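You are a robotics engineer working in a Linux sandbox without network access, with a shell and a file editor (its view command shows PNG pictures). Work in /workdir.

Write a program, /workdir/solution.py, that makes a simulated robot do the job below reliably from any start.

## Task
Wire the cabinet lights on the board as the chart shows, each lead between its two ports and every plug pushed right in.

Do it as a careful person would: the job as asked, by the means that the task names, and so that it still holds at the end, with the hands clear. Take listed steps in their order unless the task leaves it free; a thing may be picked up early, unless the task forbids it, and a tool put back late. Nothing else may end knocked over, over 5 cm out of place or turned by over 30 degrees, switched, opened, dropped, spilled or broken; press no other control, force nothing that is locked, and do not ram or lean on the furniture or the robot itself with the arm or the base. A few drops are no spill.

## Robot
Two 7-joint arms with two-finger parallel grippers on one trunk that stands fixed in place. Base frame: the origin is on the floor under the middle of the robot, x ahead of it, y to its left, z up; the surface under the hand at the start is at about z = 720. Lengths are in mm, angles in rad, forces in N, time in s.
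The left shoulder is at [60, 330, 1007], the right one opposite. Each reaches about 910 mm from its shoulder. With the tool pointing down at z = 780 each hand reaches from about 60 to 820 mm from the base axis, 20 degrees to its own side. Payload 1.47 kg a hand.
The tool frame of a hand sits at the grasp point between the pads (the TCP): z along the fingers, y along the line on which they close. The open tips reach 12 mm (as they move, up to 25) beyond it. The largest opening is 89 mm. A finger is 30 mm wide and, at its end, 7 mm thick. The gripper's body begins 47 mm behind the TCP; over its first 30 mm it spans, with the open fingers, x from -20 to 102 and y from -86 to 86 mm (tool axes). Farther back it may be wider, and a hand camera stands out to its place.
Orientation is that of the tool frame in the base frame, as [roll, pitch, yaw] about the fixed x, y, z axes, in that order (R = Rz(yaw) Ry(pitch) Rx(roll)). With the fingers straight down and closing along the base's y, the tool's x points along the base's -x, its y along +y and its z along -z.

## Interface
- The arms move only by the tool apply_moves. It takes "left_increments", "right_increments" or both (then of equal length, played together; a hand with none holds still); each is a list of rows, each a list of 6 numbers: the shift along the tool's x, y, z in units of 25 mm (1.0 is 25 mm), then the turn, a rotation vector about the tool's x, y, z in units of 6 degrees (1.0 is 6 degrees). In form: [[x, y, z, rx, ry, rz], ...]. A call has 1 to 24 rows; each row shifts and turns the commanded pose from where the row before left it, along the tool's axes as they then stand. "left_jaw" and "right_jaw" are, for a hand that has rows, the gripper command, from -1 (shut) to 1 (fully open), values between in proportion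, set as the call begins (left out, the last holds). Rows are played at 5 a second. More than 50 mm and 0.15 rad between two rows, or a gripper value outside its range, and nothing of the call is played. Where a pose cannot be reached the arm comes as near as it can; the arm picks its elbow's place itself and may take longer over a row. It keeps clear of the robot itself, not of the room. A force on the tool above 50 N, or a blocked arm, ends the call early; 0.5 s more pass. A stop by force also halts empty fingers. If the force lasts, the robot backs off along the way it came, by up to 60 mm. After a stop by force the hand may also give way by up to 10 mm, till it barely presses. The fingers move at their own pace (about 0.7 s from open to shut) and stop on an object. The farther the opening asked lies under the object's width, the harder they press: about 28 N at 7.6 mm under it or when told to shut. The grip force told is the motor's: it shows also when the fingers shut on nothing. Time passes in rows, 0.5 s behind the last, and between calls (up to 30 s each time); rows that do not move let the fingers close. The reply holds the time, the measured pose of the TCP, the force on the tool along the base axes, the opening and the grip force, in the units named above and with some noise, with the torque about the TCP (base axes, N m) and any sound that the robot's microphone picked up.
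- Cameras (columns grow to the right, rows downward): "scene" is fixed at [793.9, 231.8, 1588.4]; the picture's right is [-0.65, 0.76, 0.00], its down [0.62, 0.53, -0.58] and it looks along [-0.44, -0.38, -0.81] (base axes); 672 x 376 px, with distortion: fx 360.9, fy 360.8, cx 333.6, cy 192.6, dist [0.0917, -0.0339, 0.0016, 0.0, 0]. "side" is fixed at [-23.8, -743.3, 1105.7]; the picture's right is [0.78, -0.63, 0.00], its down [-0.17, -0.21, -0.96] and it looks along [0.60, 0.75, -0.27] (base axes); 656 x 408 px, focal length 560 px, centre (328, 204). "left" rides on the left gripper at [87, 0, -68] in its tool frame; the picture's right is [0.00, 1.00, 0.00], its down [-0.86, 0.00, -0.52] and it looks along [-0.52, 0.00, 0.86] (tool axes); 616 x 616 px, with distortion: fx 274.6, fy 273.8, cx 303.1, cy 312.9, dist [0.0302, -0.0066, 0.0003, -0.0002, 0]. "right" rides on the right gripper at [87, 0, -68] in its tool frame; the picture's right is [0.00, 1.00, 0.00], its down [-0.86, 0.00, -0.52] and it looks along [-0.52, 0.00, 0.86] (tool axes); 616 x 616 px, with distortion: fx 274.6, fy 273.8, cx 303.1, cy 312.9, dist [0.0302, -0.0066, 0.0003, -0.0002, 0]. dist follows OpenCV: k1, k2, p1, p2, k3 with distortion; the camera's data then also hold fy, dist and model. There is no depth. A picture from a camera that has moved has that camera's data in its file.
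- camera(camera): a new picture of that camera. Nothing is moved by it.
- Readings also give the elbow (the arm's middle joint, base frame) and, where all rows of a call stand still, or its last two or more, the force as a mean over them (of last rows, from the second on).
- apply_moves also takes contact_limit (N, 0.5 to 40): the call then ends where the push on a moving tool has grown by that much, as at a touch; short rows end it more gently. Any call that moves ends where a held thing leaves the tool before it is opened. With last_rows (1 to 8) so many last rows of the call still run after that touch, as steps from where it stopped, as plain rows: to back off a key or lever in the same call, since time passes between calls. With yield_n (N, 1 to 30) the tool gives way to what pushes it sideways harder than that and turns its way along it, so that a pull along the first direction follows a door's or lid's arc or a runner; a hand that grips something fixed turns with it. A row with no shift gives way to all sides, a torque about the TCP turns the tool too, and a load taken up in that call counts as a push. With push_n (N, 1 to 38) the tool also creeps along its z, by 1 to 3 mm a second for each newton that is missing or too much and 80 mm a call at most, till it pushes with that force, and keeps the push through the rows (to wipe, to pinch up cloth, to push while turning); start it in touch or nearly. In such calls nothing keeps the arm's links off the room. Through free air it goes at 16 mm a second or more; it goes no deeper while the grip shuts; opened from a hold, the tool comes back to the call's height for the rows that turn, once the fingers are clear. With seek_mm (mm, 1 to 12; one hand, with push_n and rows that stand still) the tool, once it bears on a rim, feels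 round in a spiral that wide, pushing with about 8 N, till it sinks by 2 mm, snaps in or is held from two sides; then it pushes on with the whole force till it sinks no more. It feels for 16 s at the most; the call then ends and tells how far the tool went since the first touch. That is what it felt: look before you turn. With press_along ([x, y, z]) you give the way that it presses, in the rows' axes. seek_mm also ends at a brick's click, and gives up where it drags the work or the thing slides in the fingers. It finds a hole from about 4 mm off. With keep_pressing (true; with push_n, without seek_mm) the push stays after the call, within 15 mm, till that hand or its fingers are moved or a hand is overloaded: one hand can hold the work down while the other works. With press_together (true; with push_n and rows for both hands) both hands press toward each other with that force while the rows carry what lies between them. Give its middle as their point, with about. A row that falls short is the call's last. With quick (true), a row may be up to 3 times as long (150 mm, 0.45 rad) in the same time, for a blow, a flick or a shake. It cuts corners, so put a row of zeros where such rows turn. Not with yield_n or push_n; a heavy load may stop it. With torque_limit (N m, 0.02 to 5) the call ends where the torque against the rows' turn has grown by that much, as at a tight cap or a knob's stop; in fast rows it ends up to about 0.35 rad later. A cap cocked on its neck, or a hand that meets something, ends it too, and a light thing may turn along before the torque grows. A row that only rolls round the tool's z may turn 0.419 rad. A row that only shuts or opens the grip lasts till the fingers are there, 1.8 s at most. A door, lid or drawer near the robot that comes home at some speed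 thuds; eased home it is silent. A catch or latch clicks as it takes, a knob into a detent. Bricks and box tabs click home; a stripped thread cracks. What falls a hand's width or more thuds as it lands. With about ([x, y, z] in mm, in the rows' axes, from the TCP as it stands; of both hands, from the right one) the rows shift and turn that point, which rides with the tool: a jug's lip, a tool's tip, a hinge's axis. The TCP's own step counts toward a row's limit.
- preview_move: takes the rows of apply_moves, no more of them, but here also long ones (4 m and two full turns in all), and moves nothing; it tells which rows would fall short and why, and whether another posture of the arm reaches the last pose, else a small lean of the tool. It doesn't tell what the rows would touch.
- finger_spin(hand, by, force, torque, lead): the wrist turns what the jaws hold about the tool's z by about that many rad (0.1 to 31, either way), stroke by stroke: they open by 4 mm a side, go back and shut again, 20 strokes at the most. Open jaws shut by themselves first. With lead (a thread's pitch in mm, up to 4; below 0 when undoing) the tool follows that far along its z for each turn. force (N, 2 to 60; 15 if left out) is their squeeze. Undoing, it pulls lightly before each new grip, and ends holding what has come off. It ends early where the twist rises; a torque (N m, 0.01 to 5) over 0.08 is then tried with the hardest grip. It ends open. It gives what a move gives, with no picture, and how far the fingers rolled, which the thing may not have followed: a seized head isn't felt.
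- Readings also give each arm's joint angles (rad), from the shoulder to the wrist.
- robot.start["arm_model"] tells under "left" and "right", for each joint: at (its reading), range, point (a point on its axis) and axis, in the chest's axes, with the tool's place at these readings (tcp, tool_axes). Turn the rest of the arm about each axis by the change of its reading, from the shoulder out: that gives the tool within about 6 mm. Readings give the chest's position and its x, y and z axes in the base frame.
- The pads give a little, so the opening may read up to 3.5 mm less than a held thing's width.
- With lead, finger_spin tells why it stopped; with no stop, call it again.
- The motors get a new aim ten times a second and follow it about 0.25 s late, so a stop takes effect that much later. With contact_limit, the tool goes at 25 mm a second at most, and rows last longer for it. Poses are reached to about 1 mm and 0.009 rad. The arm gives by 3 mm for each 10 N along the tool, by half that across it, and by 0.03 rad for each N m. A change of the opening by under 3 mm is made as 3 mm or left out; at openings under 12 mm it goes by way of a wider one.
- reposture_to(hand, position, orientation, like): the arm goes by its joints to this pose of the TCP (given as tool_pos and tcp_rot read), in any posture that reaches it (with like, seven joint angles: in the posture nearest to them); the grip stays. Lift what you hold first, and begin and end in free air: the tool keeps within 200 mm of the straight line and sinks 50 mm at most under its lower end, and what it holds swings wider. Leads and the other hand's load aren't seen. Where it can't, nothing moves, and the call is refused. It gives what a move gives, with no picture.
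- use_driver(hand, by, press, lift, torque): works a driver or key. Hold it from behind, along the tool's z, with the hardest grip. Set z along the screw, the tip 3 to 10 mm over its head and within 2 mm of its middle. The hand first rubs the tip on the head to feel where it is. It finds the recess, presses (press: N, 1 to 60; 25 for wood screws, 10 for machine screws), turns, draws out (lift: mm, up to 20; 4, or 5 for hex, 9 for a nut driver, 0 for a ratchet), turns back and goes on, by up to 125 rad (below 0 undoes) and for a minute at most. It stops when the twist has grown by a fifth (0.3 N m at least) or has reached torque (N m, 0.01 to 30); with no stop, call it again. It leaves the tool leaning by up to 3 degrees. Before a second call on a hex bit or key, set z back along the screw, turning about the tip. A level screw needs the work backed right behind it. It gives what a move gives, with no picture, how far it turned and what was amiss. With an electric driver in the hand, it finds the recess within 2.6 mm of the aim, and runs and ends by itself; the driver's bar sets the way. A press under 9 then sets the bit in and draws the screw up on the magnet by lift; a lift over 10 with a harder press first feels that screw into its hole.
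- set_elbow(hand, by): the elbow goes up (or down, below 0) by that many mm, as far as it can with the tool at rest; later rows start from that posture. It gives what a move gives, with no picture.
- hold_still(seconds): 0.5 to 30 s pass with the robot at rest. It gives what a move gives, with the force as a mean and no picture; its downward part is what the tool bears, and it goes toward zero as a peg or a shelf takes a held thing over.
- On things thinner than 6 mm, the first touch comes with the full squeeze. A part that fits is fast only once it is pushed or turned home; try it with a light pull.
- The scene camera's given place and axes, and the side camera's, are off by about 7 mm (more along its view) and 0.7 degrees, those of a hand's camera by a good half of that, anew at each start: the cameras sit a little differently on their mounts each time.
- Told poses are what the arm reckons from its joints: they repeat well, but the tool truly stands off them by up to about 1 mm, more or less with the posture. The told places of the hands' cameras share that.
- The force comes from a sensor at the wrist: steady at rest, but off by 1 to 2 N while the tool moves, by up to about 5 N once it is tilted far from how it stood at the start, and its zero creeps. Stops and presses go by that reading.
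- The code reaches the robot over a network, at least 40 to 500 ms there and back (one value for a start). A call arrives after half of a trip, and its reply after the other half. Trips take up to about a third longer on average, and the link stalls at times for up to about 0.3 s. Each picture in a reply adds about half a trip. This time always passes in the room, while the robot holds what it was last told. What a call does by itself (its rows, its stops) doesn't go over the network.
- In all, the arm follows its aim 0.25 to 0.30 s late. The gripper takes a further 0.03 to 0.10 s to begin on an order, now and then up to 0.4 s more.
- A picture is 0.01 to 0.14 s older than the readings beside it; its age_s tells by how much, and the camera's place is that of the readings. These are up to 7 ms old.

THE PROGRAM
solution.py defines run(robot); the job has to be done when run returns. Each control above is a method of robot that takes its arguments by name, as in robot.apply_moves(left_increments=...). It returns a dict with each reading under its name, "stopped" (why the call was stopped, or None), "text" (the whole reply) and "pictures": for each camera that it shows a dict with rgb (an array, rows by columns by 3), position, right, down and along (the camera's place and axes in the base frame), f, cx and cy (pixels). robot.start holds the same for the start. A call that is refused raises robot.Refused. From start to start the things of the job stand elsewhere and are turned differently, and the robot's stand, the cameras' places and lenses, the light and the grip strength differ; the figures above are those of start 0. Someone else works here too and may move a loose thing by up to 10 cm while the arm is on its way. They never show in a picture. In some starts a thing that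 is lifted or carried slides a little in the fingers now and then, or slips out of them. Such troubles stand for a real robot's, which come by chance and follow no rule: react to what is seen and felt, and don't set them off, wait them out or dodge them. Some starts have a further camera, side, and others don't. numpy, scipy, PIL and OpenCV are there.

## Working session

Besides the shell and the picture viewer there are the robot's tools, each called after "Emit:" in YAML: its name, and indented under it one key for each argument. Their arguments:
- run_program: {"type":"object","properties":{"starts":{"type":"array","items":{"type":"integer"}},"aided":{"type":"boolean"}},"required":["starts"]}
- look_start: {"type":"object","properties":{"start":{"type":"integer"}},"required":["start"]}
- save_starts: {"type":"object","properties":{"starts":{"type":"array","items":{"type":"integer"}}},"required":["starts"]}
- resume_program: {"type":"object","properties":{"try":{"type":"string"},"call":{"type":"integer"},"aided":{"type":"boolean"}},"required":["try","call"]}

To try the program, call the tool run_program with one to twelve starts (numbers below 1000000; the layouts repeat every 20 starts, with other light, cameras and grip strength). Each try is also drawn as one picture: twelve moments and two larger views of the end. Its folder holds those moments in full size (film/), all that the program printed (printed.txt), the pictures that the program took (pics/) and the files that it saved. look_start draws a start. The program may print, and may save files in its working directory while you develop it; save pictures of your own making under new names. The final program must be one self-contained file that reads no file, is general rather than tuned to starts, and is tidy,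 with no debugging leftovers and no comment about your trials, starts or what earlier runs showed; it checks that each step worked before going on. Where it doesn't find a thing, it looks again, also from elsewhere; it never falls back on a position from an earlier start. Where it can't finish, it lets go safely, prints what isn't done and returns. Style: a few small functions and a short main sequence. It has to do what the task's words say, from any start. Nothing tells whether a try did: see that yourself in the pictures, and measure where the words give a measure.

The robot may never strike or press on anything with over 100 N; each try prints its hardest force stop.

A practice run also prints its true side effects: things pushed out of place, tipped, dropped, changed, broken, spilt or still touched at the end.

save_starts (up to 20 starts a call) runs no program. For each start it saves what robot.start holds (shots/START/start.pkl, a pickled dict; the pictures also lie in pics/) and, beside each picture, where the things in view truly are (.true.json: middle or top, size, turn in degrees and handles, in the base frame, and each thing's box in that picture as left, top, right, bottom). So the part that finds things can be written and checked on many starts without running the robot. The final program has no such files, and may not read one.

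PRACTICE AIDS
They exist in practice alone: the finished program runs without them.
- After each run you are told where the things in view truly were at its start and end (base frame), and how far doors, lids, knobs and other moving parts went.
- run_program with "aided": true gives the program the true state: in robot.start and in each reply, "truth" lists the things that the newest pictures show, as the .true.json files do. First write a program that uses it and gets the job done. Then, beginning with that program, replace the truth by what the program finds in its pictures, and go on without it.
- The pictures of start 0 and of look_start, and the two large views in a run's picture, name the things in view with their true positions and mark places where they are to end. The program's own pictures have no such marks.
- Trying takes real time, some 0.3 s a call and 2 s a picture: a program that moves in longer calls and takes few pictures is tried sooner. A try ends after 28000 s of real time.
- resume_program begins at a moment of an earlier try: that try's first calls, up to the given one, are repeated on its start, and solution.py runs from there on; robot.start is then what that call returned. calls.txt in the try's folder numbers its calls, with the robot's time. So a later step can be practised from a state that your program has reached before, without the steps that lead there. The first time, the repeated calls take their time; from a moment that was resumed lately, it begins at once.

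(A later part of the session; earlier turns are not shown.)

```bash
cd /workdir && cat build.sh && cat src/vision.py
```

```text
#!/bin/bash
cd /workdir; if [ "$1" = final ]; then cat src/vision.py src/motion.py > solution.py; else cat src/vision.py src/motion.py src/dev.py $1 > solution.py; fi; python -c "import ast;ast.parse(open('solution.py').read())"; wc -l solution.py
"""Wires the cabinet lights: one hand plugs each lead in while the other holds the board."""
from itertools import product

import cv2
import numpy as np
from scipy import ndimage
from scipy.optimize import least_squares
from scipy.spatial.transform import Rotation

# The board's own frame: origin under its middle, x towards the ports, y to the left (mm).
NEAR, FACE, END = -145.0, 75.0, 330.0
WOOD_Z, LYING_Z, PORT_Z = 732.0, 738.3, 777.0
PORTS = {"DRIVER OUT": 225, "DIMMER IN": 160, "DIMMER OUT": 110, "SPLITTER IN": 47,
         "SPLITTER 1": 9, "SPLITTER 2": -29, "SPLITTER 3": -67,
         "LIGHT A": -140, "LIGHT B": -212, "LIGHT C": -284}

# Shares of red, green and blue in a picture that is balanced on the board's wood.
TINTS = {"wood": (.335, .333, .332), "red": (.53, .205, .265), "yellow": (.42, .42, .16),
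         "black": (.255, .305, .44), "green": (.185, .47, .345), "blue": (.13, .245, .625)}

# A plug's body, strain relief and cord: from, to (along it, from its shoulder) and radius.
PLUG_PARTS = ((-28, 0, 6.2), (-33, -28, 4.1), (-38, -33, 3.4), (-46, -38, 2.0))

# The chart's wiring, ordered so that no lead is trapped under another. The blue lead's second
# plug waits aside (None) until the green and black leads, which lie inside it, are in.
STEPS = [("blue", "LIGHT C"), ("blue", None), ("green", "LIGHT B"), ("black", "LIGHT A"),
         ("black", "SPLITTER 3"), ("green", "SPLITTER 2"), ("blue", "SPLITTER 1"),
         ("yellow", "SPLITTER IN"), ("yellow", "DIMMER OUT"), ("red", "DIMMER IN"), ("red", "DRIVER OUT")]
ASIDE = (35, -248, LYING_Z)

# The left hand's places for calibrating (x, y, z, yaw, pitch, roll); the right mirrors them.
SURVEY = ((45, 65, 850, -20, 15, 0), (45, 65, 850, 0, 15, -25), (20, 105, 820, 0, 35, 0),
          (45, 135, 850, 0, 15, 25), (50, 135, 850, 30, 15, 0), (70, 165, 860, 0, 0, 0))

DOWN = np.diag([-1.0, 1.0, -1.0])
ELBOW_OUT = [-1.4, 0.5, 1.8, 2.4, -0.5, 1.0, -2.2]
FINGER, OPEN, CARRY_Z = 24.4, 24.0, 805.0
GIVE = np.array([0.35, 0.2, 0.33])  # mm that the arm's aim moves for each newton
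HOLD = (10, 0, 30)  # force on the hand that holds the board


def turn(yaw=0.0, pitch=0.0, roll=0.0):
    """Degrees; pitch swings hanging fingers forward, roll swings them to the left."""
    return Rotation.from_euler("ZXY", [yaw, roll, -pitch], degrees=True).as_matrix()


def grid(xs, ys, zs):
    return np.stack(np.meshgrid(xs, ys, zs, indexing="ij"), -1).squeeze()


class Frame:
    """An upright frame, of the board or of a plug (origin at its shoulder, x along its pin)."""

    def __init__(self, x, y, z, yaw):
        self.origin, self.yaw, self.axes = np.array([x, y, z]), yaw, turn(yaw)

    def at(self, points):
        return self.origin + np.asarray(points, float) @ self.axes.T

    def local(self, points):
        return (points - self.origin) @ self.axes


class View:
    """A hand camera's picture; mount is the camera's error of place and turn in the tool."""

    def __init__(self, picture, arm):
        self.picture, self.tool, self.rgb = picture, arm.axes, picture["rgb"]
        corners = [[x, side * (arm.gap / 2 + y), z] for x in (-16, 16) for side in (-1, 1) for y, z in ((9, 25), (22, -5), (50, -47))]
        self.fingers = arm.position + corners @ arm.axes.T
        self.remount(arm.mount)

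    def remount(self, mount):
        error = Rotation.from_rotvec(self.tool @ mount[3:]).as_matrix()
        self.eye = self.picture["position"] + self.tool @ mount[:3]
        self.axes = np.array([self.picture[k] for k in ("right", "down", "along")]) @ error.T

    def project(self, points):
        pic, seen = self.picture, (points - self.eye) @ self.axes.T
        x, y = (seen[..., k] / np.maximum(seen[..., 2], 1e-3) for k in (0, 1))
        k1, k2, p1, p2, k3 = pic.get("dist", np.zeros(5))
        r = np.minimum(x * x + y * y, 4)
        gain = 1 + r * (k1 + r * (k2 + r * k3))
        u = x * gain + 2 * p1 * x * y + p2 * (r + 2 * x * x)
        v = y * gain + 2 * p2 * x * y + p1 * (r + 2 * y * y)
        return np.stack([pic["f"] * u + pic["cx"], pic.get("fy", pic["f"]) * v + pic["cy"]], -1)

    def sample(self, image, points):
        """The image's values where a grid of points appears in it, zero outside."""
        pixels = self.project(points).clip(-1e4, 1e4).astype(np.float32)
        return cv2.remap(image.astype(np.float32), pixels, None, cv2.INTER_LINEAR)


def find_board(views, step=3.0):
    """The board's rough frame, from its bare wood, or None."""
    points = grid(np.arange(0, 1000, step), np.arange(-750, 750, step), WOOD_Z)
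    votes = 0
    for view in views:
        hue, sat, val = cv2.split(cv2.cvtColor(cv2.GaussianBlur(view.rgb, (0, 0), 1), cv2.COLOR_RGB2HSV))
        wood = (hue >= 13) & (hue <= 27) & (sat > 70) & (val > 70)
        votes = votes + view.sample(np.where(wood, 1, -1), points)
    patch, best, board = grid(np.arange(-90, 91) * step, np.arange(-130, 131) * step, 0), 0.55, None
    for yaw in range(-20, 21):
        x, y, _ = np.moveaxis(patch @ turn(yaw), -1, 0)
        shape = (x > NEAR) & (x < FACE) & (abs(y) < END)
        match = cv2.filter2D(votes.clip(-1, 1), -1, shape / shape.sum(), borderType=cv2.BORDER_CONSTANT)
        if match.max() > best:
            best, board = match.max(), Frame(*points.reshape(-1, 3)[match.argmax(), :2], 0, yaw)
    return board


def find_hole(view, board, port, reach, step=0.4):
    """The pixel of a port's dark hole, sought within reach of where it should be, or None."""
    span = np.arange(-reach - 8, reach + 8.1, step)
    points = board.at(grid(FACE, PORTS[port] + span, PORT_Z + span))
    sight, pixels = board.at([FACE, PORTS[port], PORT_Z]) - view.eye, view.project(points)
    if pixels.min() < 3 or pixels.max() > len(view.rgb) - 4 or sight @ board.axes[:, 0] < 0.3 * np.linalg.norm(sight):
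        return None
    face = view.sample(np.log(view.rgb.mean(2) + 10), points)
    y, z = np.meshgrid(*[np.arange(-17, 18) * step] * 2)
    radius, angle = np.hypot(y, z), np.arctan2(y, z)
    masks = [radius < 2.8] + [(abs(radius - 5.25) < 0.95) & (np.cos(angle - k * np.pi / 4) > 0.9) for k in range(8)]
    middle, *rim = [cv2.filter2D(face, -1, mask / mask.sum()) for mask in masks]
    y, z = np.meshgrid(span, span, indexing="ij")
    score = np.where(np.hypot(y, z) < reach, np.min(rim, 0) - middle - np.ptp(rim, axis=0) / 2, -1)
    peak = np.unravel_index(score.argmax(), score.shape)
    if score[peak] < 0.2:
        return None
    light, centre = np.mean(rim, 0)[peak], (y[peak], z[peak])
    dark = np.clip(2 * (light - face) / (light - middle[peak]) - 0.5, 0, 1)
    for _ in range(3):
        weights = dark * (np.hypot(y - centre[0], z - centre[1]) < 5) + 1e-9
        centre = np.average(y, weights=weights), np.average(z, weights=weights)
    return view.project(board.at([FACE, PORTS[port] + centre[0], PORT_Z + centre[1]]))


def tint_maps(view, board):
    """For each of TINTS, how much each pixel looks like it, from 0 to 1."""
    spots = board.at(grid(np.arange(NEAR, FACE, 4), np.arange(-END, END, 4), WOOD_Z))
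    wood = view.sample(view.rgb, spots).reshape(-1, 3)
    wood = wood[(wood[:, 0] > 1.3 * wood[:, 2]) & (wood[:, 0] > 60)]
    if len(wood) < 100:
        return {name: np.zeros(view.rgb.shape[:2]) for name in TINTS}
    balanced = cv2.GaussianBlur(view.rgb + np.float32(1), (0, 0), 0.7) / np.median(wood, 0)
    shares = balanced / balanced.sum(2, keepdims=True)
    unlike = {name: np.linalg.norm(shares - tint, axis=2) for name, tint in TINTS.items()}
    first, second = np.sort(list(unlike.values()), 0)[:2]
    tints = {name: np.clip(0.5 + (first + second - 2 * own) / 0.1, 0, 1) for name, own in unlike.items()}
    light = balanced.mean(2)
    around = cv2.morphologyEx(light, cv2.MORPH_CLOSE, np.ones((41, 41))).clip(0.4, 1.2)
    dark = np.clip((0.77 - light / around) / 0.25 + np.minimum(shares[..., 2] - 0.345, 0.02) / 0.06, 0, 1)
    plain = np.minimum(tints["wood"] + tints["black"], 1)
    return {**tints, "black": dark * (0.7 * plain + 0.3 * tints["black"]), "wood": tints["wood"] * (1 - dark)}


def outside_plug(eye, points):
    """How far points level with a plug's axis appear outside its outline; all in the plug's frame."""
    dx, dy, dz = np.moveaxis(points - eye, -1, 0)
    across = np.hypot(dy, dz)
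    off = abs(points[..., 1] * dz) / across
    along = points[..., 0] - points[..., 1] * dx * dy / across ** 2
    parts = []
    for start, end, radius in PLUG_PARTS:
        chord = np.sqrt(np.clip(radius ** 2 - off ** 2, 0, None)) * abs(dx) / across
        parts.append(np.max([off - radius, start - along - chord, along - chord - end], 0))
    return np.min(parts, 0)


def fit_plug(view, tint, guess):
    """The plug's frame near a guess, and how well its outline agrees with the picture (up to 1)."""
    points = guess.at(grid(np.arange(-46, 18.1, 0.8), np.arange(-14, 14.1, 0.8), 0))
    seen = view.sample(tint, points).ravel()

    def misfit(values):
        x, y, yaw, blur = values
        plug = Frame(x, y, guess.origin[2], yaw)
        outside = outside_plug(plug.local(view.eye), plug.local(points)).ravel()
        return 0.5 - 0.5 * np.tanh(outside - 1.5 * np.tanh(blur)) - seen

    fit = least_squares(misfit, [*guess.origin[:2], guess.yaw, 0], x_scale=[1, 1, 3, 0.3], ftol=1e-3, max_nfev=25)
    return Frame(*fit.x[:2], guess.origin[2], fit.x[2]), 1 - 2 * fit.cost / (np.sum((fit.fun + seen) ** 2) + 1)


def find_plugs(view, board, colour, seated, step=1.5):
    """The plugs of a colour that lie on the board, as (frame, agreement)."""
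    tints = tint_maps(view, board)
    boxes = [board.at(grid([FACE - 38, FACE], PORTS[port] + np.array([-7, 7]), [PORT_Z - 7, PORT_Z + 7])) for port in seated]
    for corners in [view.fingers, *boxes]:
        outline = cv2.convexHull(view.project(corners).reshape(-1, 2).clip(-1e4, 1e4).astype(np.int32))
        cv2.fillConvexPoly(tints[colour], outline, 0)
    points = board.at(grid(np.arange(NEAR, FACE - 8, step), np.arange(2 - END, END, step), LYING_Z))
    own, wood = view.sample(tints[colour], points), view.sample(tints["wood"], points)
    patch, yaws, scores = grid(*[np.arange(-24, 25) * step] * 2, 0), np.arange(-180, 180, 10), []
    for yaw in yaws:
        u, v, _ = np.moveaxis(patch @ turn(yaw), -1, 0)
        body = (abs(u) < 12) & (abs(v) < 4.5) | (abs(u + 21) < 9) & (abs(v) < 2)
        around = (abs(u + 2) < 28) & (abs(v) < 14) & ((abs(v) > 8.5) | (u > 18))
        scores.append(cv2.filter2D(own, -1, body / body.sum() - around / around.sum())
                      * np.minimum(1, 2.5 * cv2.filter2D(wood, -1, around / around.sum())))
    best, plugs = np.max(scores, 0), []
    peaks = (best > 0.45) & (best == ndimage.maximum_filter(best, 11))
    for i, j in np.argwhere(peaks)[np.argsort(-best[peaks])[:4]]:
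        yaw = yaws[np.argmax([score[i, j] for score in scores])]
        ways = board.yaw + np.array([yaw, yaw % 360 - 180])
        fits = [fit_plug(view, tints[colour], Frame(*points[i, j] + turn(way) @ [14, 0, 0], way)) for way in ways]
        plugs.append(max(fits, key=lambda fit: fit[1]))
    return [(plug, agreement) for plug, agreement in plugs if well_seen(view, board, plug)]


def well_seen(view, board, plug):
    pixels, eye = view.project(plug.at([[-46, 0, 0], [8, 0, 0]])), plug.local(view.eye)
    x, y, _ = board.local(plug.at([-14, 0, 0]))
    in_picture = pixels.min() > 12 and pixels.max() < len(view.rgb) - 12
    return in_picture and eye[2] > 0.5 * np.linalg.norm(eye) and NEAR < x < FACE - 8 and abs(y) < END
```

```bash
cd /workdir && cat src/motion.py && cat src/dev.py
```

```text
class Trouble(Exception):
    """A step did not work as it should."""


def rows_between(start, goal, step, swing):
    """Increments that lead straight from one pose (position, axes) to another."""
    shift, spin = goal[0] - start[0], Rotation.from_matrix(start[1].T @ goal[1]).as_rotvec()
    count = int(np.ceil(max(np.linalg.norm(shift) / step, np.linalg.norm(spin) / swing, 1)))
    turned = [start[1] @ Rotation.from_rotvec(spin * k / count).as_matrix() for k in range(count)]
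    return [[*(shift @ axes / count / 25), *(np.degrees(spin) / count / 6)] for axes in turned]


class Arm:
    def __init__(self, robot, side):
        self.robot, self.side, self.sign = robot, side, 1 if side == "left" else -1
        self.shoulder, self.mount = np.array([60, 330 * self.sign, 1007]), np.zeros(6)
        self.read(robot.start)

    def read(self, reply):
        self.position = np.array(reply[self.side + "_tool_pos"], float)
        self.axes = Rotation.from_euler("xyz", reply[self.side + "_tcp_rot"]).as_matrix()
        self.force = np.array(reply[self.side + "_wrist_force"], float)
        self.gap = reply[self.side + "_finger_gap"]
        return reply

    def play(self, rows, gap=None, **options):
        options[self.side + "_increments"] = np.array(rows, float).tolist()
        if gap is not None:
            options[self.side + "_jaw"] = gap / 44.4 - 1
        return self.read(self.robot.apply_moves(**options))

    def move(self, position, axes=None, gap=None, step=35):
        """Through free air; a stop or a shortfall is trouble."""
        goal = position, self.axes if axes is None else axes
        rows = rows_between((self.position, self.axes), goal, step, 0.13)
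        for first in range(0, len(rows), 24):
            stopped = self.play(rows[first:first + 24], gap)["stopped"]
            if stopped:
                raise Trouble(stopped)
        if np.linalg.norm(self.position - position) > 6:
            raise Trouble(f"the {self.side} hand fell short")

    def feel(self, position):
        """Slowly, till the place is reached or something is touched."""
        rows = rows_between((self.position, self.axes), (position, self.axes), 4, 0.13)
        self.play(rows[:24], contact_limit=5)

    def nudge(self, shift):
        """Shifts the aim, not the measured pose, so that a force can be built up."""
        return self.play(rows_between((np.zeros(3), self.axes), (shift, self.axes), 8, 0.13))

    def bear(self, force):
        """Nudges till the tool feels this force; tells whether it does."""
        for _ in range(12):
            excess = self.force - force
            if np.linalg.norm(excess) < 4:
                return True
            if self.nudge(np.clip(excess * GIVE, -7, 7))["stopped"]:
                break
        return False

    def set_gap(self, gap):
        self.play([[0] * 6], gap)

    def holds_plug(self):
        return 9 < self.gap < 15

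    def can_follow(self, poses):
        path = [(self.position, self.axes), *poses]
        rows = [row for leg in zip(path, path[1:]) for row in rows_between(*leg, 400, 0.8)]
        reply = self.robot.preview_move(**{self.side + "_increments": np.array(rows).tolist()})
        return "fall short" not in reply["text"]

    def look(self):
        return View(self.robot.camera(camera=self.side)["pictures"][self.side], self)


class Bench:
    """The two arms, where the board stands, and which colour sits in which port."""

    def __init__(self, robot):
        self.arms, self.seated, self.board = [Arm(robot, "left"), Arm(robot, "right")], {}, None

    def other(self, arm):
        return self.arms[arm is self.arms[0]]

    def pose(self, point, yaw=0, pitch=0, roll=0):
        return self.board.at(point), self.board.axes @ turn(yaw, pitch, roll) @ DOWN

    def holes(self, view, reach):
        found = [(port, find_hole(view, self.board, port, reach)) for port in PORTS if port not in self.seated]
        return [(view, [FACE, PORTS[port], PORT_Z], pixel) for port, pixel in found if pixel is not None]


def go_home(bench, arm):
    """Up and back to where the hand overlooks its half of the board, with the elbow out."""
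    position, axes = bench.pose([-40, 230 * arm.sign, 950], 10 * arm.sign, 10)
    if np.linalg.norm(arm.position - position) < 5:
        return
    if arm.position[2] < 860:
        arm.move(np.r_[arm.position[:2], 880])
    angles = Rotation.from_matrix(axes).as_euler("xyz")
    arm.read(arm.robot.reposture_to(hand=arm.side, position=position.tolist(), orientation=angles.tolist(), like=ELBOW_OUT))


def calibrate(bench):
    """Finds the board, and how the hand cameras sit, from the ports' holes seen from many sides."""
    bench.board = find_board([arm.look() for arm in bench.arms])
    if bench.board is None:
        raise Trouble("the board is not in sight")
    views = []
    for arm in bench.arms:
        go_home(bench, arm)
    for arm in bench.arms:
        for x, y, z, yaw, pitch, roll in SURVEY:
            arm.move(*bench.pose([x, y * arm.sign, z], yaw * arm.sign, pitch, roll * arm.sign), gap=OPEN)
            views.append((arm, arm.look()))
        go_home(bench, arm)

    def misfit(values):
        bench.board = Frame(*values[:4])
        bench.arms[0].mount, bench.arms[1].mount = values[4:].reshape(2, 6)
        for arm, view in views:
            view.remount(arm.mount)
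        errors = [view.project(bench.board.at(hole)) - pixel for view, hole, pixel in holes]
        return np.concatenate([values[2:3] / 2, values[4:] / np.repeat([10, 0.02] * 2, 3), *errors])

    values = np.r_[bench.board.origin, bench.board.yaw, np.zeros(12)]
    for reach in (18, 5):
        holes = [hole for _, view in views for hole in bench.holes(view, reach)]
        values = least_squares(misfit, values, loss="cauchy", x_scale="jac").x
        errors = abs(misfit(values)[13:])
    if len(holes) < 30 or np.percentile(errors, 80) > 1:
        raise Trouble("the ports' holes do not fit together")


def track_board(bench, views, reach=10):
    """Follows the board by the free holes in these views; tells how many were seen."""
    holes, old = [hole for view in views for hole in bench.holes(view, reach)], bench.board

    def misfit(values):
        board = Frame(*values[:2], old.origin[2], values[2])
        return np.concatenate([[values[2] - old.yaw], *(view.project(board.at(hole)) - pixel for view, hole, pixel in holes)])

    if holes:
        x, y, yaw = least_squares(misfit, [*old.origin[:2], old.yaw], loss="soft_l1").x
        bench.board = Frame(x, y, old.origin[2], yaw)
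    return len(holes)


def overview(bench):
    """Both hands' views of the whole board, whose frame is brought up to date."""
    for arm in bench.arms:
        go_home(bench, arm)
    views = [arm.look() for arm in bench.arms]
    rough, ends = find_board(views), [[0, -END, 0], [0, END, 0]]
    if rough is None:
        raise Trouble("the board is not in sight")
    if abs(rough.at(ends) - bench.board.at(ends)).max() > 12:
        bench.board = Frame(*rough.origin[:2], bench.board.origin[2], rough.yaw)
        track_board(bench, views, 15)
    return views


def lying_plugs(bench, views, colour):
    """The loose plugs of a colour, each as the view shows it that shows it best."""
    fits = sorted((fit for view in views for fit in find_plugs(view, bench.board, colour, bench.seated)), key=lambda fit: -fit[1])
    plugs = []
    for plug, agreement in fits:
        if agreement > max(0.8, fits[0][1] - 0.12) and all(apart(plug, other, -14) > 11 for other in plugs):
            plugs.append(plug)
    return plugs


def apart(plug, other, along):
    return np.linalg.norm(plug.at([along, 0, 0]) - other.at([along, 0, 0]))


def choose_plug(bench, views, colour):
    """The rightmost loose plug of a colour; if none shows from afar, the board is searched from nearer."""
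    plugs = lying_plugs(bench, views, colour)
    for y in (-250, -150, -50, 50, 150, 250):
        if plugs:
            break
        arm = bench.arms[y < 0]
        arm.move(*bench.pose([10, y, 880], pitch=10), gap=88)
        plugs = lying_plugs(bench, [arm.look()], colour)
        go_home(bench, arm)
    if not plugs:
        raise Trouble(f"no loose {colour} plug is in sight")
    return min(plugs, key=lambda plug: bench.board.local(plug.origin)[1])


class Grip:
    """How a hand holds a plug: by the body, from above, with the fingers pitched forward."""

    def __init__(self, arm, pitch, roll):
        self.arm, self.roll, self.axes = arm, roll, turn(pitch=pitch) @ DOWN
        tips = np.array([-18.5, 0, WOOD_Z + 1.2 + 15 * np.sin(np.radians(pitch)) - LYING_Z])
        self.offset = tips - FINGER * self.axes[:, 2]

    def pose(self, plug, shift=(0, 0, 0), rolled=False):
        axes = plug.axes @ turn(roll=self.roll * rolled)
        return plug.at(shift) + axes @ self.offset, axes @ self.axes


def plan_grip(bench, plug, goal):
    """The hand and its tilt that take a plug to its goal with the least stretch."""
    def path(grip):
        return [grip.pose(plug, [0, 0, 60]), grip.pose(plug), grip.pose(plug, [0, 0, 60]),
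                grip.pose(goal, [-30, 0, 30], True), grip.pose(goal, [15, 0, 0], True)]

    def cost(grip):
        reaches = [np.linalg.norm(p - 247 * axes[:, 2] - grip.arm.shoulder) for p, axes in path(grip)]
        tilt = np.degrees(np.arcsin(grip.axes[0, 2])) + abs(grip.roll) / 2
        return max(0, max(reaches) - 690) + tilt + reaches[-1] / 8 - grip.arm.sign * (plug.yaw - goal.yaw) / 4

    rolls = (0, 12, 24) if goal.origin[2] > LYING_Z + 10 else (0,)
    grips = [Grip(arm, pitch, -arm.sign * roll) for arm, pitch, roll in product(bench.arms, (7, 15), rolls)]
    for grip in sorted(grips, key=cost):
        if grip.arm.can_follow(path(grip)):
            return grip
    raise Trouble("neither hand can carry the plug there")


def line_up(bench, plug, goal, colour):
    """Brings a hand over the plug, following it if it has been moved. Returns the grip and the plug."""
    for _ in range(4):
        grip, aimed = plan_grip(bench, plug, goal), plug
        go_home(bench, bench.other(grip.arm))
        grip.arm.move(*grip.pose(plug, [0, 0, 65]), gap=OPEN)
        view = grip.arm.look()
        track_board(bench, [view])
        plug = min(lying_plugs(bench, [view], colour), key=lambda seen: apart(seen, aimed, -14), default=None)
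        if plug is None or apart(plug, aimed, -14) > 25:
            break
        if max(apart(plug, aimed, 0), apart(plug, aimed, -30)) < 7:
            return grip, plug
    raise Trouble(f"the {colour} plug is no longer where it was")


def pick_up(grip, plug):
    arm = grip.arm
    arm.move(*grip.pose(plug, [0, 0, 14]), step=20)
    arm.feel(grip.pose(plug)[0])
    arm.set_gap(0)
    offset = plug.local(arm.position) * [1, 0, 1]
    if not arm.holds_plug() or offset[2] > grip.offset[2] + 3:
        arm.set_gap(OPEN)
        raise Trouble("the plug was not gripped well")
    grip.offset = offset
    arm.move(*grip.pose(plug, [0, 0, CARRY_Z - LYING_Z]), step=20)


def lay_down(grip, spot):
    grip.arm.move(*grip.pose(spot, [0, 0, CARRY_Z - LYING_Z]), step=20)
    grip.arm.move(*grip.pose(spot, [0, 0, 12]), step=20)
    grip.arm.feel(grip.pose(spot)[0])
    grip.arm.set_gap(OPEN)


def hold_board(bench, arm, port, views):
    """Presses on bare wood near the board's edge and pulls against the push to come."""
    woods = [(view, tint_maps(view, bench.board)["wood"]) for view in views]

    def merit(y):
        patch = bench.board.at(grid(np.arange(-141, -105, 2), y + np.arange(-20, 21, 2), WOOD_Z))
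        bare = max(view.sample(wood, patch).mean() for view, wood in woods)
        return bare - abs(y - PORTS[port] - 190 * arm.sign) / 5000

    y = max(PORTS[port] + arm.sign * np.arange(140, 280, 10), key=merit)
    reach = np.linalg.norm((bench.board.at([-125, y, 0]) - arm.shoulder)[:2])
    axes = bench.pose([0, 0, 0], pitch=np.interp(reach, [400, 650], [-12, 5]))[1]
    touching = bench.board.at([-121, y, WOOD_Z + 15 * abs(axes[2, 0])]) - FINGER * axes[:, 2]
    arm.move(touching + [0, 0, 80], axes, gap=0, step=45)
    arm.move(touching + [0, 0, 4], axes, step=20)
    return arm.force.copy()


def push_home(bench, grip, socket):
    """Pushes straight, giving way to side forces, till the plug snaps in; tells whether it did."""
    arm, idle, snapped = grip.arm, grip.arm.force.copy(), False
    for _ in range(25):
        back, side, up = (arm.force - idle) @ socket.axes
        short = socket.local(grip.pose(socket, rolled=True)[0] - arm.position + socket.origin)[0]
        if -back > (14 if short > 7 else 42) or short < -12:
            break
        reply = arm.nudge(socket.axes @ [3 if back > -8 else 2, side * GIVE[1], up * GIVE[2] + 0.4 * (back < -1.5)])
        snapped = "snap" in reply["text"]
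        if snapped or reply["stopped"]:
            break
    arm.bear(idle)
    return snapped


def plug_in(bench, grip, port, views):
    arm, holder = grip.arm, bench.other(grip.arm)

    def socket():
        return Frame(*bench.board.at([FACE, PORTS[port], PORT_Z]), bench.board.yaw)

    arm.move(*grip.pose(socket(), [-32, 0, CARRY_Z - PORT_Z], True), step=20)
    arm.move(*grip.pose(socket(), [-20, 0, 0], True), step=15)
    idle = hold_board(bench, holder, port, views)
    try:
        if not holder.bear(idle + bench.board.axes @ HOLD):
            raise Trouble("the board could not be held")
        track_board(bench, [arm.look()])
        arm.move(*grip.pose(socket(), [-11, 0, 0], True))
        if not arm.holds_plug() or not push_home(bench, grip, socket()):
            arm.nudge(socket().axes @ [-30, 0, 0])
            raise Trouble(f"the plug did not snap into {port}")
        arm.set_gap(OPEN)
    finally:
        holder.nudge(bench.board.axes @ [14, 0, 24])


def carry(bench, colour, port):
    """Takes the next loose plug of a colour to its port, or aside if the port is None."""
    views = overview(bench)
    plug = choose_plug(bench, views, colour)
    point = ASIDE if port is None else [FACE, PORTS[port], PORT_Z]
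    goal = Frame(*bench.board.at(point), bench.board.yaw)
    grip, plug = line_up(bench, plug, goal, colour)
    try:
        pick_up(grip, plug)
        if port is None:
            lay_down(grip, goal)
        else:
            plug_in(bench, grip, port, views)
            bench.seated[port] = colour
    except Trouble:
        if grip.arm.holds_plug():
            grip.arm.move(np.r_[grip.arm.position[:2], CARRY_Z + grip.offset[2]])
            lay_down(grip, plug)
        raise


def persist(robot, step, *arguments, tries=4):
    for _ in range(tries):
        try:
            step(*arguments)
            return True
        except (Trouble, robot.Refused) as trouble:
            print(f"{step.__name__}: {trouble}")
    return False


def run(robot):
    bench = Bench(robot)
    if not persist(robot, calibrate, bench):
        print("Not done: the board was not found.")
        return
    for colour, port in STEPS:
        persist(robot, carry, bench, colour, port)
    overview(bench)
    missing = [f"{colour} in {port}" for colour, port in STEPS if port and port not in bench.seated]
    print("Not done: " + ", ".join(missing) if missing else "All leads are plugged in.")


# ---- practice logging ----
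import pickle, time, traceback
np.set_printoptions(precision=1, suppress=True, linewidth=220)
LOG = open('log.txt', 'w'); DATA = []; STATE = {}
def log(*a): print(*a, file=LOG, flush=True)
def extra(r): return [l[:260] for l in r['text'].split('\n') if l and not l.startswith(('left_', 'right_', 'chest', 'clock')) and 'joints allow' not in l]
def plugs_txt(T, b): return ' '.join(f"{t['name'][:3]}({p[0]:.0f},{p[1]:.0f},{p[2]:.0f};{t['yaw']+90-b.yaw:.0f},{t['tilt']})" for t in T if 'plug' in t['name'] for p in [b.local(np.array(t['centre']))])
class Spy:
    def __init__(s, r): s.r, s.start, s.Refused, s.n = r, r.start, r.Refused, 0
    def __getattr__(s, name):
        def call(**kw):
            r = getattr(s.r, name)(**kw); s.n += 1
            side = kw.get('hand') or kw.get('camera') or ('left' if 'left_increments' in kw else 'right')
            b = STATE['bench'].board or Frame(0, 0, 0, 0)
            if name == 'camera':
                arm = STATE['bench'].arms[side == 'right']; T = r.get('truth', [])
                tb = [t for t in T if t['name'] == 'lighting board']
                log(f'#{s.n} shot {len(DATA)} {side[0]}', 'board', b.origin, round(b.yaw, 2), [(t['centre'][:2], t['yaw'] + 90) for t in tb], plugs_txt(T, b))
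                DATA.append(dict(side=side, tag=STATE.get('tag', ''), p=arm.position, R=arm.axes, gap=arm.gap, m=arm.mount.copy(), pic=r['pictures'][side], T=T, board=(*b.origin[:2], b.yaw), bz=b.origin[2], seated=dict(STATE['bench'].seated)))
            elif name == 'preview_move': log(f'#{s.n} preview', side[0], extra(r))
            else:
                log(f"#{s.n} {r['clock']:.0f}s {name[:3]} {side[0]}", b.local(np.array(r[side + '_tool_pos'])), 'F', np.array(r[side + '_wrist_force']), 'g', r[side + '_finger_gap'], np.array(r[side + '_joint angles']), np.array(r[side + '_elbow']).astype(int), *extra(r))
            return r
        return call
def spy(name, show=lambda r: ''):
    f = globals()[name]
    def g(*a, **k):
        STATE['tag'] = name
        log('>>', name, *[x for x in a if isinstance(x, str)])
        try: r = f(*a, **k)
        except Exception as e: log('!!', name, repr(e)[:200]); raise
        if show(r) != '': log('<<', name, show(r))
        return r
    g.__name__ = name; globals()[name] = g
def fr(p): b = STATE['bench'].board; return f'{b.local(p.origin)} {p.yaw - b.yaw:.0f}'
for n in 'carry pick_up lay_down hold_board plug_in overview calibrate'.split(): spy(n)
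spy('push_home', str); spy('choose_plug', fr); spy('line_up', lambda r: fr(r[1]))
spy('track_board', lambda r: f"{r} {STATE['bench'].board.origin} {STATE['bench'].board.yaw:.2f}")
spy('plan_grip', lambda g: f'{g.arm.side} pitch {np.degrees(np.arcsin(g.axes[0, 2])):.0f} roll {g.roll}')
_Bench = Bench
def Bench(robot): STATE['bench'] = _Bench(robot); return STATE['bench']
_run = run
def run(robot):
    try: _run(Spy(robot))
    except Exception: log(traceback.format_exc()); print(traceback.format_exc()[-600:])
    finally: pickle.dump(DATA, open('data.pkl', 'wb'))
```

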